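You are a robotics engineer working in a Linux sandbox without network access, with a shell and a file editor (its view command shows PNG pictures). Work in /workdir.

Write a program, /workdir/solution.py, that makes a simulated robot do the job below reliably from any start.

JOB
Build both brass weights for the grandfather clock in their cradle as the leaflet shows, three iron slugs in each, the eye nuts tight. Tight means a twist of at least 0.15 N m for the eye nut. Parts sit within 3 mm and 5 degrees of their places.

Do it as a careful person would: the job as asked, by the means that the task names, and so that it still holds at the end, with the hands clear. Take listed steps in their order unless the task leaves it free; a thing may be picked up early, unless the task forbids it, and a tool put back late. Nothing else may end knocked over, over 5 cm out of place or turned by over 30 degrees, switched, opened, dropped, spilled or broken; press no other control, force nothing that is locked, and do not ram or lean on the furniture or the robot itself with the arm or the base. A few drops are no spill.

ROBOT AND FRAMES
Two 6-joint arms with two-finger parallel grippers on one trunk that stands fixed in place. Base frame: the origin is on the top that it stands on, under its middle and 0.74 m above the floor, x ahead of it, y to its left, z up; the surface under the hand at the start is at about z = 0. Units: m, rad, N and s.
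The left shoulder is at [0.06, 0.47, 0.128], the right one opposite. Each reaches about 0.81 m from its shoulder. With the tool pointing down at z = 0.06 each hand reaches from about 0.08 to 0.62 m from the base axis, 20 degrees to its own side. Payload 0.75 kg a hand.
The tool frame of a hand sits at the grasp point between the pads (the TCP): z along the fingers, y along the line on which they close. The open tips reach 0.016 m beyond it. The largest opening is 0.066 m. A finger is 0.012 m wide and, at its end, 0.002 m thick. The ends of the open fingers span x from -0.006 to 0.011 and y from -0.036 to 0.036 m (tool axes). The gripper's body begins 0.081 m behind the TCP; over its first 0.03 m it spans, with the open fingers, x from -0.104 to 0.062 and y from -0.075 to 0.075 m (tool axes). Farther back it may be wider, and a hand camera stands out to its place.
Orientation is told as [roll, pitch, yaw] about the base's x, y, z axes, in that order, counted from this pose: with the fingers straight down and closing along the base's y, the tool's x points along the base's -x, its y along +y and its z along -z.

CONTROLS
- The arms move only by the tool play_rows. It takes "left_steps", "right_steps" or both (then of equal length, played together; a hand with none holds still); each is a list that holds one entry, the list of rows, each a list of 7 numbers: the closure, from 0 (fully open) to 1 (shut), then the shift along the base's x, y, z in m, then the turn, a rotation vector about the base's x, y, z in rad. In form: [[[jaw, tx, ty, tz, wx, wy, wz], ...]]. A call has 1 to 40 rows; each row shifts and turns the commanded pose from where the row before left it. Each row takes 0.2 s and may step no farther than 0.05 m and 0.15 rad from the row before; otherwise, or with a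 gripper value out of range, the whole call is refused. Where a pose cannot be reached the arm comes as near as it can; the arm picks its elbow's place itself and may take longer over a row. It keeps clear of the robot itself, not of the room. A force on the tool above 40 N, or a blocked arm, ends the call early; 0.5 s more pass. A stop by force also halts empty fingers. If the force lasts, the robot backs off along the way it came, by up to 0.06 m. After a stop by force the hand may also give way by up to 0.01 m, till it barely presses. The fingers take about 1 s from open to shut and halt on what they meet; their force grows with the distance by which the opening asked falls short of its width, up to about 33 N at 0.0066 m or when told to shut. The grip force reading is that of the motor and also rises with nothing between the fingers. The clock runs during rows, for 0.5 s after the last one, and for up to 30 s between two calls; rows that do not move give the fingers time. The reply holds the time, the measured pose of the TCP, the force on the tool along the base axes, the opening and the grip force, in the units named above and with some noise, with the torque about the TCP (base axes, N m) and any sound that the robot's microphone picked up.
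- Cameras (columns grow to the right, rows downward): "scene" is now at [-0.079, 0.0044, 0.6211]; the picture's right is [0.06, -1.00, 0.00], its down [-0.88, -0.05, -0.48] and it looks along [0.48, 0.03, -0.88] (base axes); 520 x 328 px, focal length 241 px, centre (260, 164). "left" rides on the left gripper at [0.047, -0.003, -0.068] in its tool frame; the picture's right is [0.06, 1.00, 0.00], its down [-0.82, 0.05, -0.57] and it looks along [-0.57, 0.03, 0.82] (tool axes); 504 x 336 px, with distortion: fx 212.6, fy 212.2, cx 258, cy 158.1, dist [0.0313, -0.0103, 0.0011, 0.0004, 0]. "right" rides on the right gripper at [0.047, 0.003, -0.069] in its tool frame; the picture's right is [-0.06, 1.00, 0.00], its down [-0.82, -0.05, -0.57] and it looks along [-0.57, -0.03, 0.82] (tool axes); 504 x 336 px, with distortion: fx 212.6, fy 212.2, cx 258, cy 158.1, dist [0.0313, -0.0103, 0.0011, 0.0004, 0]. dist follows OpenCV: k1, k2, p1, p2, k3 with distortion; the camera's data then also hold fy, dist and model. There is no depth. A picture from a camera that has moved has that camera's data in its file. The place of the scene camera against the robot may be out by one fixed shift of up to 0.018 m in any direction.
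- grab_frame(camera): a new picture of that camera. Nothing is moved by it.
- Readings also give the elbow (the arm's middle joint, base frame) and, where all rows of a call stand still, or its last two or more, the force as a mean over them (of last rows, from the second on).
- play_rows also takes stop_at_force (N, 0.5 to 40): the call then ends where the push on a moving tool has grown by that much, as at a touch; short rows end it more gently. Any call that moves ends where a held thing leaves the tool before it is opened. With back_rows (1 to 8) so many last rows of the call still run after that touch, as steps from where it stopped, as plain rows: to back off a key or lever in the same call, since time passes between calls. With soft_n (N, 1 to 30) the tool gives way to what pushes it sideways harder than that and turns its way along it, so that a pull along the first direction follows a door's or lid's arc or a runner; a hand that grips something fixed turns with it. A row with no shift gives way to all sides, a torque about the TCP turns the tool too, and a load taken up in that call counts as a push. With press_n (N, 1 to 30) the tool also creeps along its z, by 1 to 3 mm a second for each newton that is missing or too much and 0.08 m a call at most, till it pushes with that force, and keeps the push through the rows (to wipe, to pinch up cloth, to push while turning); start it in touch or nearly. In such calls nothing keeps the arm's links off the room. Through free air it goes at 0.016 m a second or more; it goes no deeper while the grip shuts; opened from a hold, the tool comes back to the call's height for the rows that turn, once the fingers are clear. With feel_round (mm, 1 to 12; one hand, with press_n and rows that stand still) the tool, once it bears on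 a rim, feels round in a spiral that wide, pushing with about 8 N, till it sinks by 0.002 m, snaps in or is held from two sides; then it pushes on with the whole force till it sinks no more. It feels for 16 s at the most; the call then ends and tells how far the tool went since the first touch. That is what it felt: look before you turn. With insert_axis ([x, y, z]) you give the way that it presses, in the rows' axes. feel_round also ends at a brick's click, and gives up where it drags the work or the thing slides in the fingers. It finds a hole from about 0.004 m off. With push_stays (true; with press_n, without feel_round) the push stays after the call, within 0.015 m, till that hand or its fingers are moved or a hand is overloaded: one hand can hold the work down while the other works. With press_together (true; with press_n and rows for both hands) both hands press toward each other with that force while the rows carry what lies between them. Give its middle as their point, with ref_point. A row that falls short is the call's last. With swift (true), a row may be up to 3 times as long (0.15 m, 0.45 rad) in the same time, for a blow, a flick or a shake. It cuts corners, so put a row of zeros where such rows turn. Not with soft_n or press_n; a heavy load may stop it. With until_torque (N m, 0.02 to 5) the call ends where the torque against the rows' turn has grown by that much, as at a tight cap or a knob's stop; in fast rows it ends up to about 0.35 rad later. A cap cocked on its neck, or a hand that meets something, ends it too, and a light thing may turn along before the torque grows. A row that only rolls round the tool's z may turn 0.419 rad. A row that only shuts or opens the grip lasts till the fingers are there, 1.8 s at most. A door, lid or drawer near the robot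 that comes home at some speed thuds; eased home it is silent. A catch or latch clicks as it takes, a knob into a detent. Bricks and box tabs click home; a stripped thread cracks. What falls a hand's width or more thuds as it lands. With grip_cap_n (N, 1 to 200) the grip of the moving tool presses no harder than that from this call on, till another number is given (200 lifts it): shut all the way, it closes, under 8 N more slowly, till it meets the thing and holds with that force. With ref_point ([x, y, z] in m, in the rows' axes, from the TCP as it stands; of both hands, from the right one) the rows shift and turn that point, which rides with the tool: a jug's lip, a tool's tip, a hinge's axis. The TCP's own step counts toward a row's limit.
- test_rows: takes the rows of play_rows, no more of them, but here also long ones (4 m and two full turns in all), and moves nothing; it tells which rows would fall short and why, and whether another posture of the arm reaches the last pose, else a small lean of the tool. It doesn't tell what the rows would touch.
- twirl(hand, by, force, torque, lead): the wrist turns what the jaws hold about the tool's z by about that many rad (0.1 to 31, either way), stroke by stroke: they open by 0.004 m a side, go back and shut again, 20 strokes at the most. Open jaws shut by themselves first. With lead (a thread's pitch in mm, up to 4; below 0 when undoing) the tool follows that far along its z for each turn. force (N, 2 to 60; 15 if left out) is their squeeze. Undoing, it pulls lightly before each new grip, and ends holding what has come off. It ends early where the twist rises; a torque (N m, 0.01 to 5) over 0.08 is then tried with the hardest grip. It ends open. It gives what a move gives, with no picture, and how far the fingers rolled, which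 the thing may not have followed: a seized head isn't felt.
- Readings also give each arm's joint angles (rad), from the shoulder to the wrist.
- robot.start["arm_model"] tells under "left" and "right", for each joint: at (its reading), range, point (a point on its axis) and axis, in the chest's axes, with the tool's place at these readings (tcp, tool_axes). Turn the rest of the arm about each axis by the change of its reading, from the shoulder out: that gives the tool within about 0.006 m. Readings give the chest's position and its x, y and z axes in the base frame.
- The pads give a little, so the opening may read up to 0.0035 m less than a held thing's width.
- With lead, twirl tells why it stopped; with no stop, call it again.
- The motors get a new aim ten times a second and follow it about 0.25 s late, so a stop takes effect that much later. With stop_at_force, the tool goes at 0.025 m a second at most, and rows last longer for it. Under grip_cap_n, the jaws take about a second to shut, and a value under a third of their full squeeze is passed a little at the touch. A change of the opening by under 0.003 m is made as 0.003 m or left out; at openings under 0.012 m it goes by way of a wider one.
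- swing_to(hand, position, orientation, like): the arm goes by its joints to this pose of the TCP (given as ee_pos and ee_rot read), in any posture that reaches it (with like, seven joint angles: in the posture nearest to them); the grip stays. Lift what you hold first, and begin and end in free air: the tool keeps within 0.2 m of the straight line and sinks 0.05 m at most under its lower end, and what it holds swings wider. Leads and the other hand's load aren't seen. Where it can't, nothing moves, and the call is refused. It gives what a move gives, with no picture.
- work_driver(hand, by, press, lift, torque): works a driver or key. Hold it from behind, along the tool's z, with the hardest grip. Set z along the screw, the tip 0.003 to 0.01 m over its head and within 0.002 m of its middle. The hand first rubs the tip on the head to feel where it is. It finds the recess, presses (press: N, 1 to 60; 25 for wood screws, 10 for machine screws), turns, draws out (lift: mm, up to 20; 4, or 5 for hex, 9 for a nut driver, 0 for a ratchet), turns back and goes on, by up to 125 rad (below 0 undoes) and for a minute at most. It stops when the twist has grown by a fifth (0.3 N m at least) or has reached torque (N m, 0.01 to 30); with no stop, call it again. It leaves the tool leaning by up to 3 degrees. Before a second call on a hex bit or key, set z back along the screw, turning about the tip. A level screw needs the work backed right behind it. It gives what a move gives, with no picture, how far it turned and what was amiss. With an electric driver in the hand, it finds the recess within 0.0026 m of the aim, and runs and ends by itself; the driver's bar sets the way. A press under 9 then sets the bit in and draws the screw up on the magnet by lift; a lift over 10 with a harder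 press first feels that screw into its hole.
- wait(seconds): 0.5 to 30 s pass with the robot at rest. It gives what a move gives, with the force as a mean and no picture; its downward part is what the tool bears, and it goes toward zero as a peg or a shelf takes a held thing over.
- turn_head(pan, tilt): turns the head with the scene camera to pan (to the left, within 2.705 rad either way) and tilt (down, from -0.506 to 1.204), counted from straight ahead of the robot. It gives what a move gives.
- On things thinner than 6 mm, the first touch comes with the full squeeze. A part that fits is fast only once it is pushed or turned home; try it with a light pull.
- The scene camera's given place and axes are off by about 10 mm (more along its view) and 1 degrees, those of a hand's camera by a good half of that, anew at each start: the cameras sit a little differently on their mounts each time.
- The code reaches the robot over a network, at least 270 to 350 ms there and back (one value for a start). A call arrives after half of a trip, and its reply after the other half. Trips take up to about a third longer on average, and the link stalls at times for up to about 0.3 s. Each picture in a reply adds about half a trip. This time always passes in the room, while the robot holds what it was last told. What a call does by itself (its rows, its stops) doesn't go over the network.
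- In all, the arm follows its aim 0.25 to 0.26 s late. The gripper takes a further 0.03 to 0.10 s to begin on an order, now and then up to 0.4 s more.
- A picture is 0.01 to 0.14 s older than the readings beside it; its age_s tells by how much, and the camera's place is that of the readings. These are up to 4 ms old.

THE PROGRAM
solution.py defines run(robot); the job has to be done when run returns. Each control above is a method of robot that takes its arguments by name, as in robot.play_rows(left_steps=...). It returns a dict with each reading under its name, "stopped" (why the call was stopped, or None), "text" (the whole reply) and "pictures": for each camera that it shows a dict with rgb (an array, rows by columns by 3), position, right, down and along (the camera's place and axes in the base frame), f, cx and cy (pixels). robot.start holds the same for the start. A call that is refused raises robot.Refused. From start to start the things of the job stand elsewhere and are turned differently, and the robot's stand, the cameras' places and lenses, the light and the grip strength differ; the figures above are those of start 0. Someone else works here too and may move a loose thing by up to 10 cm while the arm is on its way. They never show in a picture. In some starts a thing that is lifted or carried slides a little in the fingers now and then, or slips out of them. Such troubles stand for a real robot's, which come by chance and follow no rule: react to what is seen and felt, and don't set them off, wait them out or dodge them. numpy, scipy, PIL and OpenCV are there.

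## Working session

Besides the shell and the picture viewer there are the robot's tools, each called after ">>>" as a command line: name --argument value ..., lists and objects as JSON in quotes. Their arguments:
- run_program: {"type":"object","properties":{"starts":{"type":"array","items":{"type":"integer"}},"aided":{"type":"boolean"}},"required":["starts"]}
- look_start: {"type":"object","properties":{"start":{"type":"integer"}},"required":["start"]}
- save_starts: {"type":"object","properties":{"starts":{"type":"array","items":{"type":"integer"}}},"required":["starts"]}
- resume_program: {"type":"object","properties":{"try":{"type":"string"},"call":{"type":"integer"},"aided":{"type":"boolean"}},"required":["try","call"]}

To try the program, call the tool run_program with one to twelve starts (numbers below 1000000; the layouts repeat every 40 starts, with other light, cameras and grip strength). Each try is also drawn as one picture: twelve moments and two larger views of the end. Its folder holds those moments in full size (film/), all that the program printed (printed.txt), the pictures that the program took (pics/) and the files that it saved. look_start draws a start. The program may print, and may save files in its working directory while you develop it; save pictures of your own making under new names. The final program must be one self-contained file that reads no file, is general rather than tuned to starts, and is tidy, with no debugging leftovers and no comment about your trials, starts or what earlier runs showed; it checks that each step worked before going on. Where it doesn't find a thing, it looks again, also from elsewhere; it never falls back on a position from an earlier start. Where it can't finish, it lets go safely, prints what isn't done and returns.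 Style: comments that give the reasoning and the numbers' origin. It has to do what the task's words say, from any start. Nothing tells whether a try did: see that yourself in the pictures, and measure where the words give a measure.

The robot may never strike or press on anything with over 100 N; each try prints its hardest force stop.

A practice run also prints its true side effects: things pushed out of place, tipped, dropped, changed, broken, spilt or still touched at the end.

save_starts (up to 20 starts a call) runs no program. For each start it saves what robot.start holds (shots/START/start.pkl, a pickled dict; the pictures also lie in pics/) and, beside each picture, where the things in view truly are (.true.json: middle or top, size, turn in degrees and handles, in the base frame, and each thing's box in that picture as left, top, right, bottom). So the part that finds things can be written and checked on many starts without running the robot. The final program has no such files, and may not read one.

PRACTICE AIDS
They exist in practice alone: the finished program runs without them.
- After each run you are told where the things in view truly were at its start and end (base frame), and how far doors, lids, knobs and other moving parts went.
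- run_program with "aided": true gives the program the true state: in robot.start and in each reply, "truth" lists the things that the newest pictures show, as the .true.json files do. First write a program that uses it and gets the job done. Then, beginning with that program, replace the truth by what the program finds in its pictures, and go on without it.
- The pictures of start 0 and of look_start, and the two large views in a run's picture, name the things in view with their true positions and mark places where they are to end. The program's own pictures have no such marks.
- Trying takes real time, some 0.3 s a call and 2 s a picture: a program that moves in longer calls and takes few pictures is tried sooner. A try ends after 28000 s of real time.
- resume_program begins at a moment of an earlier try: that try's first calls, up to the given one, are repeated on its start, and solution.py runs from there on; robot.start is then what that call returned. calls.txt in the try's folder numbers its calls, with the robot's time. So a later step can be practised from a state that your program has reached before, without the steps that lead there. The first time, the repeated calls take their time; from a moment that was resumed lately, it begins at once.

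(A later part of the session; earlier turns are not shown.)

```bash
cd /workdir && cat src/70_job.py
```

```text
# ------------------------------------------------------------------- the job
# Poses (x, y, z, azimuth, tilt) from which the left hand photographs the table;
# the right hand takes their mirror images. In this order the arm stays above
# all that can stand on the table, and the wrist turns enough to show its errors.
SURVEY = [(0.25, 0.2, 0.24, -120, 30), (0.15, 0.55, 0.33, -105, -15), (0.55, 0.35, 0.33, -150, -30),
          (0.15, 0.1, 0.28, 120, -45), (0.35, 0.3, 0.33, -165, -45), (0.2, 0.15, 0.28, -150, -45),
          (0.25, 0.35, 0.28, -105, -45), (0.1, 0.05, 0.24, -15, -15), (0.3, 0.25, 0.33, 90, 0),
          (0.6, 0.4, 0.33, 120, -45), (0.35, 0.3, 0.33, 75, -15), (0.35, 0.3, 0.33, 45, 15)]
SEARCH_SPOTS = np.array([(x, y, 0) for x, ys in ((-0.02, (-0.2, 0.2)), (0.25, (-0.5, -0.25, 0, 0.25, 0.5)),
                                                 (0.5, (-0.45, -0.15, 0.15, 0.45))) for y in ys])
# How high a part's foot is when it meets the socket, the rod or the slugs.
ENTRY = {"spindle": CRADLE_TOP, "slug": ROD_TIP, "shell": 0.159, "top": ROD_TIP, "nut": ROD_TIP}
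NUT_START = 0.182  # the foot of a nut whose countersink rests on the rod
THIN_WALL_GRIP = 15  # N, for the shells
# The twist that is put on a nut beyond the wrist's friction (N m): twice what
# the job asks, and short of the 0.45 at which the eye prises the fingers open.
TIGHT = 0.3
MOST_SETBACKS = 12  # in a row
MOST_ATTEMPTS = 90  # in all; the job takes 16 if every part lies handy


class Job:
    def __init__(self, robot):
        self.robot, self.scene = robot, None
        self.arms = left, right = [Arm(robot, side) for side in ("left", "right")]
        left.other, right.other = right, left
        self.slack_nuts = {}  # those that are on a rod but not yet tight, by weight
        self.last_seen = np.zeros(3)  # where a search for missing parts begins
        self.setbacks = 0  # since the last part went on

    def varied(self, scores):
        """Scores with some chance in them after a setback, so that a retry goes
        about it in another way."""
        return scores * (1 - min(0.3 * self.setbacks, 0.8) * RANDOM.random(np.shape(scores)))

    # Moving and looking.
    def reach(self, arm, goal):
        """Swing to these joint angles if there is a free way. Gives whether there was."""
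        arm.leave()
        if not arm.held:
            arm.jaw = 0.0
        way = self.scene.route(arm, goal)
        if way:
            arm.swing(way)
        return bool(way)

    def go(self, arm, goal):
        if not self.reach(arm, goal):
            raise Trouble(f"the {arm.side} arm finds no free way")

    def park(self, arm):
        if joint_distance(arm.q, PARK) > 0.15:
            self.go(arm, PARK)

    def view(self, arm):
        """A picture in which what the fingers and the other arm hide is marked."""
        view = View(arm, *arm.photograph())
        own, other = (np.c_[a.spheres(a.q, hand_spheres(float(a.reading("opening"))))] for a in (arm, arm.other))
        view.screens = np.vstack([own[:FINGER_SPHERES * (arm.jaw > 0)], other])
        return view

    def observe(self, arm, viewpoints, count=1, apart=np.pi):
        """Take pictures from the best of these viewpoints that are near at hand.
        Their azimuths are spread out, modulo the angle 'apart'."""
        (q, azimuth, score), views = viewpoints, []
        for _ in range(count + 3):
            if len(views) == count or score.max(initial=0) <= 0:
                break
            best = self.varied(score / (1 + 0.15 * joint_distance(q, arm.q))).argmax()
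            if self.reach(arm, q[best]):
                views.append(self.view(arm))
                score = score * ramp(np.abs(wrap(azimuth - azimuth[best], apart)), 0, apart / max(count, 3))
            else:
                score = score * (joint_distance(q, q[best]) > 0.5)
        return views

    # Knowing where the parts are.
    def survey(self):
        """Photograph the table, calibrate the arms on it and find all on it."""
        for arm in self.arms:
            arm.swing([arm.q - 0.2 * np.eye(6)[1], PARK])  # up by the shoulder first
        shots = []
        for turned in (0, 12):
            for arm, mirror in zip(self.arms, (1, -1)):
                for x, y, z, azimuth, tilt in SURVEY:
                    q = arm.joints(np.array([x, mirror * y, z]), attitude(rad(mirror * azimuth), rad(tilt)))
                    arm.swing([np.clip(q + rad(turned) * np.eye(6)[5], Q_LOW, Q_HIGH)])
                    shots.append((arm, *arm.photograph()))
                arm.swing([PARK])
                arm.lens = Lens([picture for taker, picture, _ in shots if taker is arm])
            views = [View(*shot) for shot in shots]
            agreement = align_landmarks(views, self.arms)
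            fixtures = find_fixtures(views)
            if fixtures and agreement > 0.6:
                parts = find_parts(views, fixtures)
                calibrate(views, fixtures, parts)
                self.scene = Scene(fixtures, parts, plan_of(views, 0.0)["table"] > 0.6)
                return
        raise Trouble("the cradle and what stands round it were not found")

    def lose(self, part):
        """Forget a part, and keep clear of where it may be until it is found."""
        self.scene.loose = [other for other in self.scene.loose if other is not part]
        self.last_seen = part.p * [1, 1, 0]
        self.scene.doubtful.append(post(*part.p[:2], 0.13, part.height))

    def gone(self, views):
        """The loose parts in whose place the pictures show bare table."""
        def bare(view, part):
            core = part.pieces()[0][1].mean(0) + 0.004 * np.vstack([np.eye(3), -np.eye(3)])
            return view.shows(core[0], 0.45) and view.looks("table", view.project(core)).mean() > 0.8

        return [part for part in self.scene.loose if any(bare(view, part) for view in views)]

    def search(self):
        """Look for missing parts: in their own place if they were lost above it,
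        then from where the last one was lost outward."""
        scene = self.scene
        for index in (0, 1):
            kind = STEPS[min(scene.steps[index], len(STEPS) - 1)][0]
            near = norm(self.last_seen - scene.seat(index)) < 0.04 or self.setbacks > 1
            if near and kind in scene.missing() and scene.steps[index] == min(scene.steps):
                self.examine(index)
        for part in scene.surplus():  # one of them was taken for what it is not
            self.lose(part)
        for spot in [self.last_seen] + sorted(SEARCH_SPOTS, key=lambda spot: norm(spot - self.last_seen)):
            if not scene.missing():
                break
            arm = self.arms[int(spot[1] < 0)]
            self.park(arm.other)
            views = self.observe(arm, scene.viewpoints(arm, spot[None], (50, 65, 80), (0.3, 0.35)), 3, 2 * np.pi)
            scene.loose = [part for part in scene.loose if part not in self.gone(views)]
            scene.loose += find_parts(views, scene.things(), scene.fixtures[:2])
        if scene.missing():
            self.last_seen = SEARCH_SPOTS[np.argmax(norm(SEARCH_SPOTS - self.last_seen, axis=1))] / 2
            raise Trouble(f"nowhere to be seen: {', '.join(scene.missing())}")
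        scene.doubtful = []

    def locate(self, view, part, reaches, least):
        """Refine a loose part's place, and make sure that nothing has gone. The
        part counts as gone if its share of support is under 'least'. The fit may
        raise it a little, as the camera's height is only known to a millimetre."""
        seen = part.copy()
        round_part = part.upright and part.kind != "nut"
        fit([view], [seen], reaches, (0.02, 0.02, 0.0004, 0, 0, 0 if round_part else 0.5), pointing=0.0003)
        share = support([view], seen)[1]
        if share >= 0.45:
            part.p[:2], part.R = seen.p[:2], seen.R
        lost = [other for other in self.gone([view]) if other is not part] + [part] * int(share < least)
        for thing in lost:
            self.lose(thing)
        if lost:
            raise Trouble(f"a {lost[0].kind} is not where it was")

    def look_at(self, arm, part):
        self.park(arm.other)
        points = np.array([part.along(0.01), part.along(0.7 * part.height)])
        for view in self.observe(arm, self.scene.viewpoints(arm, points, (35, 50, 65), (0.17, 0.21, 0.26), [part])):
            # A part that stands in a shadow shows poorly; a search has then just found it.
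            self.locate(view, part, (14, 8, 4, 2, 2), least=max(0.45 - 0.15 * self.setbacks, 0))

    # Handling parts.
    def pick(self, arm, part, rate):
        """Take a part off the table. 'rate' turns the scores of its grips there
        into scores for the whole way that it is to go."""
        scene = self.scene
        self.look_at(arm, part)
        rating = rate(scene.grip_scores(arm, part))
        if rating.max() <= 0:
            raise Trouble(f"a {part.kind} cannot be reached after all")
        grip = np.unravel_index(self.varied(rating).argmax(), rating.shape)
        p, R = (array[grip] for array in grip_poses(part))
        rise = scene.columns(arm, part, p, R)[1]
        self.go(arm, arm.joints(p + rise * UP, R))
        arm.way_out = p[2] + rise
        view = self.view(arm)
        if part.kind != "spindle" and view.shows(part.along(0.8 * part.height)):
            self.locate(view, part, (8, 4, 2, 2), least=0)
            p, R = (array[grip] for array in grip_poses(part))
        if pre_opening(part.kind) < FULL_OPENING:
            arm.set_opening(pre_opening(part.kind))
        arm.settle(p + (rise - 0.006) * UP, R, 0.0015)
        left = arm.lower(p, R)
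        if left > 0.004:
            self.lose(part)
            raise Trouble(f"the fingers met something on their way to a {part.kind}")
        before = arm.pose()
        arm.set_opening(0, grip_cap_n=THIN_WALL_GRIP if part.kind == "shell" else 200)
        # The pads draw the part into the plane midway between them.
        held = part.seen_from(*before)
        gripped = held.along(GRIPS[part.kind][grip[0]][1]) * [1, 0, 1]
        held.R = from_rotvec(np.cross(held.R[:, 2], unit(held.R[:, 2] * [1, 0, 1]))) @ held.R
        held.p = gripped - held.R[:, 2] * GRIPS[part.kind][grip[0]][1]
        arm.held = held
        scene.loose.remove(part)
        self.check_hold(arm)
        arm.leave()
        self.check_hold(arm)

    def holds(self, arm):
        """The pads give by up to 0.0035 m."""
        width = WIDTH[arm.held.kind]
        return max(width - 0.006, EMPTY) < arm.reading("opening") < width + 0.003

    def check_hold(self, arm):
        if not self.holds(arm):
            raise Trouble(f"the {arm.held.kind} is not between the fingers")

    def release(self, arm):
        """Let go, rise and open wide. Gives the part as it was left."""
        part, arm.held = arm.held.carried_by(*arm.pose()), None
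        arm.set_opening(pre_opening(part.kind), grip_cap_n=200)
        arm.leave()
        if arm.jaw > 0:
            arm.set_opening(FULL_OPENING)
        return part

    def measure(self, arm, views, references=()):
        """Find how the held part lies in the fingers, and where the references
        are against it."""
        p, R = arm.pose()
        views = views + [self.view(arm)]
        share, part, references = fit_held(views, arm.held, p, R, references)
        if share < 0.3:
            raise Trouble(f"the {part.kind} in the hand cannot be made out")
        arm.held = part.seen_from(p, R)
        return references

    def placing(self, arm, placed, spins, beneath=()):
        """The best of these turns about its axis for bringing the held part to
        a pose: the score, the turn, and the rise above the tool's pose there."""
        p, R = carrying_poses(arm.held, placed.p, placed.R @ turn(2, spins))
        score, rise = self.scene.columns(arm, placed, p, R, beneath)
        best = self.varied(score / (1 + 0.05 * joint_distance(np.nan_to_num(arm.joints(p, R)), arm.q))).argmax()
        return score[best], spins[best], rise[best]

    def find_boss(self, arm, index):
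        """Hold a spindle up for the other camera, which sees the square boss
        under the disc from the side. Its outline tells the yaw."""
        scene = self.scene
        for height in (0.17, 0.13, 0.09, 0.05):
            q = arm.joints(*carrying_poses(arm.held, scene.seat(index, height), turn(2, SPINS)))
            room = room_round(arm, np.nan_to_num(q), arm.in_tool(), scene.obstacles(), [arm.other.q])
            score = np.minimum(range_left(q) / 0.2, ramp(room, 0.01, 0.03)) - 0.1 * np.abs(np.nan_to_num(q[:, 3]))
            if score.max() > 0.5:
                break
        self.go(arm, q[self.varied(score / (1 + 0.1 * joint_distance(np.nan_to_num(q), arm.q))).argmax()])
        boss = arm.held.carried_by(*arm.pose()).along(0.007)
        viewpoints = scene.viewpoints(arm.other, boss[None], (0, 6, 12), (0.15, 0.18, 0.22))
        views = self.observe(arm.other, viewpoints, 4, np.pi / 2)
        self.measure(arm, views)
        spindle = arm.held.carried_by(*arm.pose())
        spindle.R = spindle.R @ turn(2, boss_yaw(views, spindle))
        spindle.yaw_known = True
        arm.held = spindle.seen_from(*arm.pose())

    def put_on(self, arm, index):
        """Add the held part to a weight."""
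        scene, (kind, height) = self.scene, STEPS[self.scene.steps[index]]
        if kind == "spindle" and not arm.held.yaw_known:
            self.find_boss(arm, index)
        height = NUT_START if kind == "nut" else height
        yaws = bearing(scene.cradle.R[:, 0]) + SPINS[::9 if kind == "spindle" else 1]
        beneath, target = scene.beneath(index), scene.seat(index, height)
        self.park(arm.other)
        score, yaw, rise = self.placing(arm, Thing(kind, target), yaws, beneath)
        if score <= 0:
            return self.set_aside(arm)
        p, R = carrying_poses(arm.held, target, turn(2, yaw))
        self.go(arm, arm.joints(p + rise * UP, R))
        self.check_hold(arm)
        arm.way_out = p[2] + rise
        # The other camera looks along the line on which the fingers close, so
        # that it sees what the hand's own camera cannot judge.
        part = arm.held.carried_by(*arm.pose())
        points = np.array([part.along(0.01), Thing(kind, target).along(0.7 * part.height)])
        q, azimuth, score = scene.viewpoints(
            arm.other, points, (12, 22, 32, 42), np.array([0.16, 0.19, 0.23, 0.28]) + 0.3 * np.ptp(points[:, 2]),
            beneath + [scene.cradle], arm.joints(p + np.outer([0, rise / 2], UP), R))
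        score = score * (0.3 + np.abs(heading(azimuth) @ R[:, 1]))
        views = self.observe(arm.other, (q, azimuth, score), 1 if kind in ("slug", "shell") else 2)
        seen = self.measure(arm, views, [scene.cradle] + scene.stacks[index])[-1]
        shift = seen.along(ENTRY[kind]) - beneath[0].along(ENTRY[kind])
        target = target + shift * [1, 1, 0]
        if self.placing(arm, Thing(kind, target), np.array([yaw]), beneath)[0] <= -0.2:
< truncated lines 288-330 >
...         self.park(arm.other)
            return self.observe(arm, scene.viewpoints(arm, part.middle[None], (15, 30, 45), (0.19, 0.23, 0.28),
                                                      scene.stacks[0] + scene.stacks[1]), 2)
        finally:
            scene.doubtful.pop()

    # Making parts reachable.
    def hemmed(self, part):
        """Whether a part will be hard to take by the time that it is needed."""
        later = self.scene.later(LAST_STEP[part.kind] + 1, part)
        later.loose = []
        return max(later.grip_scores(arm, part).max() for arm in self.arms) < EASY

    def staging(self, part, reach):
        """A way to rest a part on a free spot, from where it can go on to the
        weights, and which scores well by 'reach'. Gives the score and the part so."""
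        scene, kind = self.scene, part.kind
        then, later = (scene.later(LAST_STEP[kind] + more, part) for more in (0, 1))
        seats = [index for index in (0, 1) if scene.steps[index] <= LAST_STEP[kind]]
        fitting = {(arm, index): then.fitting_scores(arm, index) for arm in self.arms for index in seats}
        best = -1, None
        for room in (0.08, 0.05):
            spots = scene.free_spots(room, [part])
            spots = spots[norm(spots - part.p, axis=1) > 0.1]
            for spot in sorted(spots, key=lambda spot: norm(spot - scene.cradle.p + [0.13, 0, 0]))[:120:2]:
                for placed in rest_poses(kind, spot):
                    score = reach(placed)
                    if score > max(best[0], 0):
                        picks = {arm: later.grip_scores(arm, placed) for arm in self.arms}
                        onward = min((max(match_grips(picks[arm], fitting[arm, index], placed, kind == "spindle").max()
                                          for arm in self.arms) for index in seats), default=1)
                        best = max(best, (min(score, max(onward, 0.01)), placed), key=lambda option: option[0])
                if best[0] > 0.7:
                    return best
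        return best

    def set_aside(self, arm):
        """Put the held part down on a free spot of the table."""
        self.park(arm.other)
        part = arm.held.carried_by(*arm.pose())
        score, placed = self.staging(part, lambda placed: self.placing(arm, placed, spins_of(placed))[0])
        if score <= 0:
            raise Trouble(f"there is no room to put the {part.kind} down")
        _, spin, rise = self.placing(arm, placed, spins_of(placed))
        placed.R, placed.yaw_known = placed.R @ turn(2, spin), part.yaw_known
        p, R = carrying_poses(arm.held, placed.p, placed.R)
        self.go(arm, arm.joints(p + rise * UP, R))
        self.check_hold(arm)
        arm.way_out = p[2] + rise
        arm.lower(p - 0.002 * UP, R, near=0.006)
        self.release(arm)
        self.scene.loose.append(placed)

    def relay(self, part, least=0.02):
        """Move a part to where it is easier to take. Gives whether it could."""
        scene = self.scene
        picks = {arm: scene.grip_scores(arm, part) for arm in self.arms}
        arms = sorted(self.arms, key=lambda arm: -picks[arm].max())
        if part.kind == "nut" and picks[arms[0]].max() < GOOD_ENOUGH and self.drag(part, least):
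            return True
        for arm in arms:
            if picks[arm].max() > least:
                def rate(pick, placed):
                    return match_grips(pick, scene.grip_scores(arm, placed), part, False)

                score, goal = self.staging(part, lambda placed: rate(picks[arm], placed).max() / picks[arm].max())
                if score > EASY:
                    self.pick(arm, part, lambda pick: rate(pick, goal))
                    self.set_aside(arm)
                    return True
        return False

    def drag(self, nut, least):
        """Where the open fingers have no room beside a lying nut, their shut
        tips can still bear on its eye and draw it out. Gives whether they can."""
        scene, later = self.scene, self.scene.later(len(STEPS), nut)
        eye, solids, options = nut.along(RING_MIDDLE) * [1, 1, 0], scene.obstacles([nut]), []
        for end in scene.free_spots(0.05, [nut]):
            if 0.04 < norm(end - eye) < 0.2:
                way = np.outer(np.linspace(0, 1, 12), end - eye)[:, None] + nut.spheres()[:, :3]
                room = np.minimum(gaps(way, np.zeros(1), solids), 0.025)
                if (room > room[0] - 0.001).all():
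                    ease = np.mean([max(later.grip_scores(arm, lying).max() for arm in self.arms) for lying in (
                        resting("nut", end, rad(103), RING_MIDDLE, bearing(nut.R[:, 2]) + off) for off in (-0.4, 0.4))])
                    options.append((ease - 2 * norm(end - eye), end))
        plans = [(scene.dragging(arm, nut, end)[0], value, arm, end)
                 for value, end in sorted(options, key=lambda option: -option[0])[:24] for arm in self.arms]
        plans = [plan for plan in plans if plan[0] > least and plan[1] > 0]
        if not plans:
            return False
        _, _, arm, end = max(plans, key=lambda plan: self.varied(min(plan[0], 0.6) + plan[1]))
        self.look_at(arm, nut)
        score, p, R = scene.dragging(arm, nut, end)
        if score <= 0:
            raise Trouble("a nut cannot be reached after all")
        self.go(arm, arm.joints(p + 0.07 * UP, R))
        arm.way_out = p[2] + 0.07
        arm.set_opening(0.001)
        arm.settle(p + 0.025 * UP, R)
        free = arm.trailing()
        # Slanting tips rest on the wire, up to 0.009 m above the table.
        if arm.lower(p, R, [0.009], near=0.009) < 0.012:
            shift = end - nut.along(RING_MIDDLE) * [1, 1, 0]
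            for share in np.linspace(0, 1, int(norm(shift) / 0.015) + 2):
                spare = np.clip(6 * arm.give(), 0.003, 0.009) - (arm.trailing() - free)
                arm.glide(np.r_[(p + share * shift)[:2], max(arm.pose()[0][2] - spare, p[2])], R, step=0.007)
            nut.p = nut.p + shift
        arm.leave()
        self.lose(nut)
        return True

    # The nuts.
    def screwing_pose(self, index, nut):
        """The arm and its joint angles with the fingertips astride the top of the
        eye, as near to upright as it reaches, and a stroke ahead of the wrist."""
        wire = self.scene.seat(index, NUT_START - 0.0025 + RING_MIDDLE + RING_RADIUS)
        for tilt in rad(np.arange(0, 25, 2)):
            for arm in sorted(self.arms, key=lambda arm: norm(arm.shoulder - wire)):
                R = attitude(bearing(wire - arm.shoulder), tilt)
                q = arm.joints(wire - 0.003 * R[:, 2], R)
                if range_left(q) > 0.03:
                    across = nut.R[:, 0] @ R
                    q[5] = wrap(q[5] + np.arctan2(-across[0], across[1]) + 1.1, np.pi) - 1.1
                    return arm, q
        raise Trouble("no arm reaches the nut from above")

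    def tighten(self, index):
        """Screw a nut down, and check by sight that it has come down on the top.
        After a failure the next try begins by looking whether it is still there."""
        scene, nut = self.scene, self.slack_nuts[index]
        if self.setbacks:
            nut.p = scene.seat(index, (NUT_START + STEPS[-1][1]) / 2)
            if not (seen := find_seated(self.side_views(nut), "nut", nut.p)):
                del self.slack_nuts[index]
                scene.set_steps(index, len(STEPS) - 1)
                self.lose(nut)
                raise Trouble("a nut is no longer on its rod")
            nut.R = seen.R
        arm, low = self.screwing_pose(index, nut)
        p, R = arm.pose(low)
        self.park(arm.other)
        # The arm may be at full stretch, so it comes down by the shoulder.
        self.go(arm, low - 0.04 / norm((p - arm.shoulder)[:2]) * np.eye(6)[1])
        arm.way_out = p[2] + 0.04
        arm.swing([low])
        twist = self.screw(arm, low)
        arm.leave()
        nut.p = scene.seat(index, STEPS[-1][1])
        seen = find_seated(self.side_views(nut), "nut", nut.p)
        if not seen or seen.p[2] > nut.p[2] + 0.0025:
            raise Trouble("a nut has not come down on its top")
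        del self.slack_nuts[index]
        self.setbacks = 0
        print(f"Nut {index + 1} took {twist:.2f} N m.")

    def screw(self, arm, low):
        """Run a nut down its thread by half turns, after which the flat eye lies
        between the fingers as before. It takes six turns to the top. A slanting
        hand may bind in a stroke, so the nut only counts as tight when it holds
        against a fresh grip as well. Gives the twist that it has held."""
        friction, snug = 0.0, False
        for _ in range(30):
            arm.settle(arm.pose(low)[0], arm.pose(np.r_[low[:5], arm.goal[5]])[1])
            arm.set_opening(0.01)  # gently first, so that the eye turns flat to the pads
            if not EMPTY < arm.set_opening(0) < 0.009:
                arm.set_opening(FULL_OPENING)
                raise Trouble("the nut's eye is not between the fingers")
            end, twist = arm.q[5] if snug else min(arm.q[5] + np.pi, 1.9), 0.0
            if snug or arm.roll(end - arm.q[5], until_torque=0.2):
                for _ in range(int((min(end, 1.9) + 0.7 - arm.q[5]) / 0.12)):
                    arm.roll(0.12)
                    if (twist := arm.twist() - friction) >= TIGHT:
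                        break
            else:
                friction = min(friction or 1.0, arm.twist())
            arm.set_opening(0.046)
            if snug and twist >= TIGHT:
                return twist
            snug, back = twist >= TIGHT, arm.q[5] - np.pi
            if back > -2.4 and arm.roll(-np.pi):
                arm.roll(back - arm.q[5])
        raise Trouble("the nut does not get tight")

    # The order of work.
    def advance(self):
        """Put on one more part in the leaflet's order, or make that possible."""
        scene, step = self.scene, min(self.scene.steps)
        kind = STEPS[step][0]
        seats = [index for index in (0, 1) if scene.steps[index] == step]
        puts = {(arm, index): scene.fitting_scores(arm, index) for arm in self.arms for index in seats}

        def rate(pick, part, arm, index):
            return match_grips(pick, puts[arm, index], part, kind == "spindle")

        holder = next((arm for arm in self.arms if arm.held), None)
        if holder:
            if holder.held.kind != kind:
                return self.set_aside(holder)
            return self.put_on(holder, max(seats, key=lambda index: puts[holder, index].max()))
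        # Parts that the growing stacks would hem in are put on or moved first.
        hemmed = [part for part in scene.loose if self.hemmed(part)]
        if any(self.relay(part, GOOD_ENOUGH) for part in hemmed if part.kind != kind):
            return None
        parts, options = [part for part in scene.loose if part.kind == kind], []
        for part in parts:
            for arm in self.arms:
                pick = scene.grip_scores(arm, part)
                options += [(rate(pick, part, arm, index).max(), part, arm, index) for index in seats]
        for some, least in ((hemmed, GOOD_ENOUGH), (parts, EASY), (parts, GOOD_ENOUGH)):
            usable = [option for option in options if option[1] in some and option[0] > least]
            if usable:
                _, part, arm, index = max(usable, key=lambda option: self.varied(option[0]))
                self.pick(arm, part, lambda pick: rate(pick, part, arm, index))
                return self.put_on(arm, index)
            if (least == GOOD_ENOUGH or kind == "nut") and any(self.relay(part) for part in some if part in parts):
                return None
        neighbours = sorted((norm(other.p - part.p), n) for n, other in enumerate(scene.loose)
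                            for part in parts if other is not part)
        if not any(self.relay(scene.loose[n]) for distance, n in neighbours if distance < 0.2):
            for part in parts:
                self.lose(part)
            raise Trouble(f"no {kind} can be reached")
        return None

    def recover(self):
        """After a failed step: give up a part that is no longer held, and rise."""
        for arm in self.arms:
            if arm.held and not self.holds(arm):
                self.lose(arm.held.carried_by(*arm.pose()))
                opening, arm.held = pre_opening(arm.held.kind), None
                arm.set_opening(opening, grip_cap_n=200)
            if arm.way_out is None and arm.pose()[0][2] < 0.1:
                arm.way_out = arm.pose()[0][2] + 0.04
            arm.leave()

    def build(self):
        scene, failed = self.scene, False
        for _ in range(MOST_ATTEMPTS):
            if min(scene.steps) == len(STEPS) and not self.slack_nuts:
                return
            try:
                if failed:
                    self.recover()
                failed = False
                if self.slack_nuts:
                    self.tighten(next(iter(self.slack_nuts)))
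                elif scene.missing() and not any(arm.held for arm in self.arms):
                    self.search()
                else:
                    self.advance()
            except Trouble as trouble:
                print(f"Trying again, as {trouble}.")
                self.setbacks, failed = self.setbacks + 1, True
                if self.setbacks > MOST_SETBACKS:
                    raise
        raise Trouble("the work does not come to an end")

    def finish(self):
        """Put down what is still held, and take the hands out of the way. If no
        free spot can be reached, the part is set down on what is under it."""
        for arm in self.arms:
            for last_try in (False, False, False, True):
                try:
                    self.recover()
                    if arm.held and last_try:
                        p, R = arm.pose()
                        arm.way_out = p[2]
                        arm.lower(p - arm.held.carried_by(p, R).p[2] * UP, R)
                        self.release(arm)
                    elif arm.held:
                        self.set_aside(arm)
                    self.park(arm)
                    break
                except (Trouble, self.robot.Refused) as trouble:
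                    print(f"The {arm.side} arm is not clear yet, as {trouble}.")
                    self.setbacks += 1

    def report(self):
        for index in (0, 1):
            steps = self.scene.steps[index] if self.scene else 0
            lacking = [kind for kind, _ in STEPS[steps:]] + ["tightening"] * (index in self.slack_nuts)
            print(f"Weight {index + 1}: " + (f"not done: {', '.join(lacking)}." if lacking else "done."))


def run(robot):
    job = Job(robot)
    try:
        job.survey()
        job.build()
    except (Trouble, robot.Refused) as trouble:
        print(f"Giving up, as {trouble}.")
    if job.scene:
        job.finish()
    job.report()
```

```bash
cd /workdir && sed -n 283,335p src/70_job.py; cat src/50_find.py
```

```text
        views = self.observe(arm.other, (q, azimuth, score), 1 if kind in ("slug", "shell") else 2)
        seen = self.measure(arm, views, [scene.cradle] + scene.stacks[index])[-1]
        shift = seen.along(ENTRY[kind]) - beneath[0].along(ENTRY[kind])
        target = target + shift * [1, 1, 0]
        if self.placing(arm, Thing(kind, target), np.array([yaw]), beneath)[0] <= -0.2:
            raise Trouble(f"the {kind} has slid too far in the fingers")
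        # The fingertips that hold a top may meet the shell's rim first; from
        # there it drops in. A boss turned by over 4 degrees stays in the chamfer.
        near = 0.006 if kind == "top" else 0.002
        for twist in rad([0, 5, -5, 10, -10]):
            p, R = carrying_poses(arm.held, target, turn(2, yaw + twist))
            arm.settle(p + (ENTRY[kind] + 0.012 - height) * UP, R)
            left = arm.lower(p, R, [ENTRY[kind] - height], near)
            self.check_hold(arm)
            if not (kind == "spindle" and 0.008 < left < 0.0125):
                break
        else:
            arm.held.yaw_known = False
        if left > near + 0.0015 * (kind != "nut"):
            raise Trouble(f"the {kind} stuck {1000 * left:.0f} mm above its place")
        part = self.release(arm)
        if not (self.accept(index, [self.view(taker) for taker in self.arms]) or self.examine(index)):
            self.lose(part)
            raise Trouble(f"the {kind} did not stay in its place")

    def accept(self, index, views):
        """Count a weight's next part as put on if the pictures show it there."""
        scene, (kind, height) = self.scene, STEPS[self.scene.steps[index]]
        part = find_seated(views, kind, scene.seat(index, NUT_START if kind == "nut" else height))
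        if part:
            scene.set_steps(index, scene.steps[index] + 1)
            self.setbacks = 0
            if kind == "nut":
                self.slack_nuts[index] = part
        return bool(part)

    def examine(self, index):
        """Look from two sides whether a weight's next part is on it."""
        kind, height = STEPS[self.scene.steps[index]]
        return self.accept(index, self.side_views(Thing(kind, self.scene.seat(index, height))))

    def side_views(self, part):
        """Two pictures of a part in its place on a weight."""
        scene = self.scene
        arm = self.arms[int(part.p[1] < 0) ^ self.setbacks % 2]
        scene.doubtful.append(post(*part.p[:2], 0.04, 0.23))
        try:
            self.park(arm.other)
            return self.observe(arm, scene.viewpoints(arm, part.middle[None], (15, 30, 45), (0.19, 0.23, 0.28),
                                                      scene.stacks[0] + scene.stacks[1]), 2)
        finally:
            scene.doubtful.pop()



# ------------------------------------------------------- fitting and finding
# How far a thing may be from where it is thought to be: shifts, then turns.
ON_TABLE = np.array([0.02, 0.02, 0, 0, 0, 0.5])


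def fit(views, things, reaches, spread=ON_TABLE, axes=np.eye(3), pointing=0.001, calibrate=False):
    """Move things until their outlines lie on the edges in the pictures, by
    robust Gauss-Newton steps. Each camera may also point wrong by a little
    (rad); with calibrate, the errors of the arms are fitted as well. A spread
    and its axes are given for all things or for each. Gives what remains of
    each spread."""
    arms = list(dict.fromkeys(view.arm for view in views)) if calibrate else []
    spread, axes = np.broadcast_to(spread, (len(things), 6)), np.broadcast_to(axes, (len(things), 3, 3))
    scale = np.concatenate([spread.ravel(), np.repeat(np.broadcast_to(pointing, len(views)), 3)]
                           + [ERROR_SPREAD] * len(arms))
    first_view, first_arm = spread.size, spread.size + 3 * len(views)
    state = np.zeros(len(scale))
    for k, arm in enumerate(arms):
        state[first_arm + 17 * k:][:17] = arm.errors / ERROR_SPREAD
    sensitivities = [view.sensitivity() for view in views] if calibrate else []
    for reach in reaches:
        blocks = []
        for v, view in enumerate(views):
            for t, thing in enumerate(things):
                if norm(thing.middle - view.eye) > 0.6:
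                    continue
                for material, points, normals in view.outline(thing):
                    miss, strength = view.edges(material, points, normals, reach)
                    moved = view.project(points[:, None] + 1e-5 * np.eye(4, 3))
                    rate = np.nan_to_num(((moved[:, :3] - moved[:, 3:]) * normals[:, None]).sum(-1) / 1e-5)
                    camera = -np.c_[rate, np.cross(points - view.eye, rate)]
                    rows = np.c_[rate @ axes[t], np.cross(points - thing.middle, rate) @ axes[t], camera[:, 3:]]
                    index = np.r_[6 * t:6 * t + 6, first_view + 3 * v:first_view + 3 * v + 3]
                    if calibrate:
                        rows = np.c_[rows, camera @ sensitivities[v]]
                        index = np.r_[index, first_arm + 17 * arms.index(view.arm) + np.arange(17)]
                    blocks.append((index, rows * scale[index], miss, strength))
        step = np.zeros(len(scale))
        for width in (reach, reach / 2, reach / 4):
            matrix, vector = np.eye(len(scale)), -state
            for index, rows, miss, strength in blocks:
                weighted = rows.T * (strength / (1 + ((miss - rows @ step[index]) / width)**2))
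                matrix[np.ix_(index, index)] += weighted @ rows
                vector[index] += weighted @ miss
            step = np.linalg.solve(matrix, vector)
        state = state + step
        for thing, frame, motion in zip(things, axes, (step * scale)[:first_view].reshape(-1, 6)):
            twist = from_rotvec(frame @ motion[3:])
            thing.p = thing.middle + frame @ motion[:3] + twist @ (thing.p - thing.middle)
            thing.R = twist @ thing.R
        for k, arm in enumerate(arms):
            arm.errors = (state * scale)[first_arm + 17 * k:][:17]
        for view, twist in zip(views, (state * scale)[first_view:first_arm].reshape(-1, 3)):
            view.eye, view.axes = view.arm.camera(view.read)
            view.axes = from_rotvec(twist) @ view.axes
    return (np.sqrt(np.diag(np.linalg.inv(matrix))) * scale)[:first_view].reshape(-1, 6)


def landmarks(view):
    """Slugs, discs and nuts that stand free on the green in a picture: a class
    number, the height of their middle, and the ray to it."""
    found = []
    for material in ("iron", "brass"):
        mask = cv2.morphologyEx(np.uint8(view.maps[material] > 127), cv2.MORPH_CLOSE, np.ones((5, 5)))
        mask = cv2.morphologyEx(mask, cv2.MORPH_OPEN, np.ones((3, 3)))
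        for contour in cv2.findContours(mask, cv2.RETR_EXTERNAL, cv2.CHAIN_APPROX_NONE)[0]:
            hull = cv2.convexHull(contour)
            moments = cv2.moments(hull)
            if moments["m00"] < 60:
                continue
            middle = np.array([moments["m10"], moments["m01"]]) / moments["m00"]
            around = contour[:, 0] + 5 * unit(contour[:, 0] - middle)
            ray = view.rays(middle)[0]
            down = -(view.axes @ ray)[2]
            if down < 0.45 or view.looks("free", around).mean() < 0.95 or view.looks("table", around).mean() < 0.5:
                continue
            area = moments["m00"] * ray[2]**3 * ((view.eye[2] - 0.015) / down / view.focal[0])**2
            if material == "iron" and 0.0012 < area < 0.004:
                found.append((0, 0.021, *ray))
            elif material == "brass" and 0.0012 < area < 0.0036:
                found.append((1, 0.014, *ray))
            elif material == "brass" and 0.0003 < area < 0.0012:
                found.append((2, 0.007, *ray))
    return np.array(found).reshape(-1, 5)


def align_landmarks(views, arms):
    """Rough calibration: change the arms' errors until each landmark falls on
    one spot of the table from all views. Marks of one class attract each other
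    within a width that shrinks from the errors' size to a few millimetres.
    Gives the share of the marks that have found a partner."""
    marks = [landmarks(view) for view in views]
    sensitivities = [view.sensitivity() * ERROR_SPREAD for view in views]
    source = np.repeat(np.arange(len(views)), [len(m) for m in marks])
    kind = np.concatenate(marks)[:, 0]
    related = (kind[:, None] == kind) & (source[:, None] != source)
    for width in np.geomspace(0.035, 0.004, 24):
        spots, rates = [], []
        for view, mark, sensitivity in zip(views, marks, sensitivities):
            rays = mark[:, 2:] @ view.axes.T
            reach = rays * ((mark[:, 1] - view.eye[2]) / rays[:, 2])[:, None]
            moved = sensitivity[:3].T + np.cross(sensitivity[3:].T, reach[:, None])
            rate = np.zeros((len(mark), len(arms), 17, 2))
            rate[:, arms.index(view.arm)] = moved[..., :2] - moved[..., 2:] * (rays[:, :2] / rays[:, 2:])[:, None]
            spots.append((view.eye + reach)[:, :2])
            rates.append(rate.reshape(len(mark), 17 * len(arms), 2))
        spots, rates = np.concatenate(spots), np.concatenate(rates)
        pull = related * np.exp(-((spots[:, None] - spots)**2).sum(-1) / (2 * width**2))
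        weight = pull / (pull.sum(1, keepdims=True) + 0.1)
        laplacian = (np.diag((weight + weight.T).sum(1)) - weight - weight.T) / width**2
        state = np.concatenate([arm.errors / ERROR_SPREAD for arm in arms])
        matrix = np.eye(len(state)) + sum(rates[..., i].T @ laplacian @ rates[..., i] for i in (0, 1))
        vector = state + sum(rates[..., i].T @ laplacian @ spots[:, i] for i in (0, 1))
        for arm, errors in zip(arms, (state - np.linalg.solve(matrix, vector)).reshape(-1, 17)):
            arm.errors = errors * ERROR_SPREAD
        for view in views:
            view.eye, view.axes = view.arm.camera(view.read)
    return (pull.max(1) > 0.5).mean()


def support(views, thing):
    """How well the pictures bear a thing out: a count of the outline points
    that lie on an edge less those that speak against it, and the same as a
    share. Points that something else hides count for nothing on the table, and
    a little against a thing that is aloft, where no table can show instead."""
    good = bad = 0.0
    for view in views:
        if norm(thing.middle - view.eye) < 0.6:
            for material, points, normals in view.outline(thing):
                miss, strength = view.edges(material, points, normals, 2)
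                hit = strength * np.exp(-(miss / 1.6)**4)
                uv, high = view.project(points), aloft(points)
                # The outer 0.006 m of a slug's flank mirror the table.
                depth = np.maximum(view.pixels(0.006 * (material == "iron"), points), 2.5)
                wrong = view.looks("table", uv - depth[:, None] * normals)
                if material != "steel":
                    wrong = wrong + 0.5 * (1 - high) * view.looks(material, uv + 2.5 * normals)
                wrong = np.maximum(wrong, 0.3 * high * (hit < 0.1))
                good, bad = good + hit.sum(), bad + (wrong * (1 - hit)).sum()
    return good - bad, (good - bad) / (good + bad + 5)


CELL = 0.004
GRID = np.dstack([*np.meshgrid(np.arange(-0.3, 0.9, CELL), np.arange(-0.75, 0.75, CELL), indexing="ij"),
                  np.zeros((300, 375))])


def plan_of(views, height):
    """A level slice through the scene: for each material, the share of the
    views that show it at each cell. A view in which something else is in the
    way counts for little."""
    votes = {name: np.zeros(GRID.shape[:2]) for name in ("table", "brass", "iron", "wood", "free")}
    for view in views:
        uv = view.project(GRID + height * UP)
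        near = norm(GRID - view.eye, axis=-1) < min(0.65, 3 * view.eye[2])
        for name in votes:
            votes[name] += near * view.looks(name, uv)
    free, table = votes.pop("free"), votes["table"]
    plan = {name: count / (0.8 * (count + table * (name != "table")) + 0.2 * free + 0.3)
            for name, count in votes.items()}
    return plan | {"seen": free}


def find_block(kind, inside, around, yaws):
    """The best place for a block's footprint: on 'inside', within 'around'."""
    half = PIECES[kind][0][1].max(0)
    offsets = np.dstack(np.mgrid[-70:71, -70:71]) * CELL
    best = -np.inf, None
    for yaw in yaws:
        over = (np.abs(offsets @ turn(2, yaw)[:2, :2]) - half[:2]).max(-1)
        body, border = over < 0, (over > 0.004) & (over < 0.024)
        score = (cv2.filter2D(inside, -1, body / body.sum(), borderType=cv2.BORDER_CONSTANT)
                 + cv2.filter2D(around, -1, border / border.sum(), borderType=cv2.BORDER_CONSTANT))
        if score.max() > best[0]:
            best = score.max(), Thing(kind, GRID.reshape(-1, 3)[score.argmax()], turn(2, yaw))
    return best


def find_fixtures(views):
    """The cradle, the parts board and the leaflet, or None. The two wooden
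    blocks look much alike, so each is tried as the one that is found first."""
    plan, options = plan_of(views, 0.02), []
    for kinds in (("cradle", "board"), ("board", "cradle")):
        wood, blocks = plan["wood"], {}
        for kind in kinds:
            yaws = np.arange(-30, 31, 5) if kind == "cradle" else np.arange(-90, 90, 6)
            blocks[kind] = find_block(kind, wood, plan["table"] - plan["wood"], rad(yaws))[1]
            fit(views, [blocks[kind]], (7, 5, 3, 2))
            wood = wood - 2 * (blocks[kind].solids()[0].distance(GRID) < 0.01)
        options.append([blocks["cradle"], blocks["board"]])
    fixtures = max(options, key=lambda blocks: sum(support(views, thing)[0] for thing in blocks))
    if support(views, fixtures[0])[1] < 0.6 or support(views, fixtures[1])[1] < 0.3:
        return None
    # The leaflet stands behind the cradle, on the one large patch where no
    # view shows table.
    table = ramp(plan_of(views, 0.0)["table"], 0.1, 0.4)
    ahead = GRID[..., 0] - fixtures[0].p[0]
    zone = (ahead > 0.05) & (ahead < 0.45) & (np.abs(GRID[..., 1]) < 0.5)
    score, leaflet = find_block("leaflet", zone * (1 - table), table, rad(np.arange(-20, 21, 2)))
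    return fixtures + [leaflet] if score >= 1 else None


# How parts come to rest: the tilt of their axis, how far up it the middle of
# what touches the ground is, and the headings worth trying. The usual ways come
# first, then those of a part that has tipped over, then those of a part that
# leans on something, where the fit may change its tilt and height as well.
ANY_WAY = np.array([0.02, 0.02, 0.01, 0.2, 0.2, 0.5])
RESTING = [(ON_TABLE, [("slug", 0, 0.02, [0]), ("shell", 0, 0.01, [0]), ("top", 0, 0.01, [0]),
                       ("spindle", 0, 0.018, [0]), ("nut", 103, 0.018, range(0, 360, 30))]),
           (ON_TABLE, [("spindle", 33, 0.014, range(0, 360, 15)), ("spindle", 100, 0.014, range(0, 360, 12)),
                       ("slug", 90, 0.021, range(0, 180, 30)), ("shell", 90, 0.069, range(0, 180, 15)),
                       ("nut", 0, 0.01, range(0, 180, 45))]),
           (ANY_WAY, [("spindle", 16, 0.016, range(0, 360, 45)), ("spindle", 50, 0.014, range(0, 360, 20)),
                      ("spindle", 72, 0.014, range(0, 360, 15)), ("spindle", 88, 0.014, range(0, 360, 15)),
                      ("slug", 25, 0.02, range(0, 360, 60)), ("top", 25, 0.01, range(0, 360, 60)),
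                      ("shell", 75, 0.069, range(0, 360, 20)), ("nut", 75, 0.018, range(0, 360, 45))])]


def resting(kind, spot, tilt, up_axis, azimuth):
    thing = Thing(kind, np.zeros(3), turn(2, azimuth) @ turn(1, tilt))
    thing.p = spot - up_axis * thing.R[:, 2] * [1, 1, 0] - thing.lowest * UP
    return thing


def identify(views, spot, material, area):
    """The part that best explains a patch of brass or iron, or None. A less
    usual way to rest has to be clearly better."""
    views = sorted((view for view in views if view.shows(spot, 0.6)), key=lambda view: norm(view.eye - spot))[:8]
    best, count, share = None, 0, 0
    for spread, ways in RESTING:
        guesses = [resting(kind, spot, rad(tilt), up_axis, rad(azimuth))
                   for kind, tilt, up_axis, azimuths in ways for azimuth in azimuths
                   if PIECES[kind][0][0] == material and (area < 0.0016 if kind == "nut" else area > 0.0007)]
        for guess in guesses:
            fit(views, [guess], (6, 4), spread, pointing=0.0003)
        to_beat = 1.2 * count
        for guess in sorted(guesses, key=lambda guess: -support(views, guess)[0])[:3]:
            fit(views, [guess], (4, 3, 2), spread, pointing=0.0003)
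            if support(views, guess)[0] > max(count, to_beat) and guess.lowest > -0.004:
                best, (count, share) = guess, support(views, guess)
        if share > 0.75 and best.kind != "top":  # which a leaning spindle's disc passes for
            break
    if share <= 0.45 or count <= 30:
        return None
    # Either end of a lying slug or shell may become its top; the one toward the arm is easier to take.
    away = best.R[:, 2] @ (best.p * [1, 1, 0] - [0.06, np.copysign(0.47, best.p[1]), 0]) > 0
    if best.kind in ("slug", "shell") and best.R[2, 2] < 0.15 and away:
        best.p, best.R = best.along(best.height), best.R @ turn(0, np.pi)
    best.yaw_known = best.kind == "nut"
    return best


def find_parts(views, known, blocks=()):
    """All parts on the table, or on one of these blocks, that the views show,
    but for the known things."""
    ground = GRID.copy()
    for thing in blocks:
        ground[thing.solids()[0].distance(GRID) < 0.002, 2] = thing.height
    points, parts = ground + 0.011 * UP, []
    plan = plan_of(views, points[..., 2:])
    solids = solids_of(thing for thing in known if thing not in blocks) + MAST
    clear = gaps(points, np.zeros(1), solids + [post(0.06, y, 0.09, 0.1) for y in (-0.47, 0.47)]) > 0.002
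    clear &= (plan["seen"] > 1.5) & (ndimage.uniform_filter(plan["table"] + (ground[..., 2] > 0), 30) > 0.25)
    for material in ("brass", "iron"):
        patches = ndimage.binary_fill_holes(clear & (plan[material] > 0.5))
        while True:
            density = ndimage.gaussian_filter(patches * 1.0, 0.014 / CELL)
            if density.max() < 0.12:
                break
            labels, _ = ndimage.label(patches)
            peak = np.unravel_index((density * patches).argmax(), density.shape)
            patch = labels == labels[peak]
            near = patch & (norm(GRID - GRID[peak], axis=-1) < 0.04)
            level = ground[peak] * UP
            part = identify(views, GRID[near].mean(0) + level, material, near.sum() * CELL**2)
            if part is None and patch.sum() > 1.3 * near.sum():
                part = identify(views, GRID[patch].mean(0) + level, material, patch.sum() * CELL**2)
            if part is not None and gaps(part.spheres()[:, :3], np.zeros(1), solids).min() > 0.004:
                parts.append(part)
                solids += part.solids()
                patches &= gaps(points, np.zeros(1), part.solids()) > 0.008
            patches &= ~near | (norm(GRID - GRID[peak], axis=-1) > 0.03)
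    return parts


def calibrate(views, fixtures, parts):
    """Fine calibration on the cradle, the board and the standing parts. From
    afar the thin brass discs show only their bright face, so their height is
    left a little free."""
    things = fixtures[:2] + [part for part in parts if part.upright]
    spread = [ON_TABLE + 0.002 * np.eye(6)[2] * (thing.kind in ("top", "spindle")) for thing in things]
    fit(views, things, (6, 4, 3, 2, 2), spread, calibrate=True)
    for part in parts:
        part.p[2] *= not part.upright


def fit_held(views, held, p, R, references):
    """Fit a part in a hand at the pose (p, R) together with things that stand
    near it; the last view is from that hand. The pads fix the part along the
    tool's y, but it may have slid and swivelled between them, so the fit starts
    from several guesses. Gives the share of its support, the part and the things."""
    cocking = 0.1 if held.kind == "nut" else 0.02
    spread = [(0.004, 0.0007, 0.004, cocking, 0.08, cocking)]
    spread += [(0.0012, 0.0012, 0.0008, 0, 0, 0) if thing.kind == "cradle"
               else (0.0012, 0.0012, 0.0008, 0.006, 0.006, 0) for thing in references]
    axes = [R] + [np.eye(3)] * len(references)
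    pointing = np.array([0.005] * (len(views) - 1) + [0.0015])

    def attempt(slide, swivel):
        part = held.carried_by(p, R @ turn(1, rad(swivel)))
        part.p = part.p - slide * UP
        things = [part] + [thing.copy() for thing in references]
        for view in views:
            view.eye, view.axes = view.arm.camera(view.read)
        fit(views, things, (7, 5, 4, 3, 2, 2), spread, axes, pointing)
        return *support(views, part), part, things[1:]

    guesses = [(slide, swivel) for slide in (0, 0.005, 0.01) for swivel in (0, -5, 5, -12, 12, -20, 20)]
    counts = [attempt(*guess)[0] for guess in guesses]
    return attempt(*guesses[np.argmax(np.array(counts) >= max(counts) - 0.05 * abs(max(counts)))])[1:]


def find_seated(views, kind, place):
    """A part that the pictures show upright within 0.004 m of a place, or None."""
    parts = [Thing(kind, place, turn(2, yaw)) for yaw in rad(np.arange(0, 180, 20 if kind == "nut" else 180))]
    for part in parts:
        fit(views, [part], (4, 3, 2), (0.0015, 0.0015, 0.003, 0.02, 0.02, 0.2 * (kind == "nut")))
    part = max(parts, key=lambda part: support(views, part)[0])
    count, share = support(views, part)
    return part if count > 8 and share > 0.4 and norm(part.p - place) < 0.004 else None


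def boss_yaw(views, spindle):
    """How far a spindle's square boss is turned from its present axes: the yaw
    at which its upright corners best account for the steps in these side views."""
    yaws, across = rad(np.arange(0, 90)), np.arange(-0.013, 0.0131, 0.0002)
    scores = np.zeros(len(yaws))
    for view in views:
        eye = (view.eye - spindle.p) @ spindle.R
        side = heading(bearing(eye) + np.pi / 2)
        grid = across[:, None] * side + np.linspace(0.002, 0.009, 8)[:, None, None] * UP
        strip = sample(view.rgb, view.project(spindle.p + grid @ spindle.R.T)).astype(np.float32)
        step = np.sqrt(norm(ndimage.gaussian_filter1d(strip.mean(0), 2, axis=0, order=1), axis=1))
        faces = heading(yaws[:, None] + np.arange(4) * np.pi / 2)
        corners = 0.007 * (faces + np.roll(faces, 1, 1))
        facing = faces @ eye > 0.007
        places = corners @ side / (1 - corners @ eye / (eye @ eye))
        places[~(facing | np.roll(facing, 1, 1))] = 1
        # The spindle may appear up to a millimetre beside its place in each view.
        shifts = np.arange(-0.0012, 0.0013, 0.0002)
        miss = np.abs(across - places[..., None, None] - shifts[:, None]).min(1)
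        match = np.exp(-(miss / 0.0005)**2) @ (step / step.mean() - 1)
        scores += (match - (shifts / 0.001)**2).max(1)
    return yaws[ndimage.gaussian_filter1d(scores, 1.5, mode="wrap").argmax()]
```

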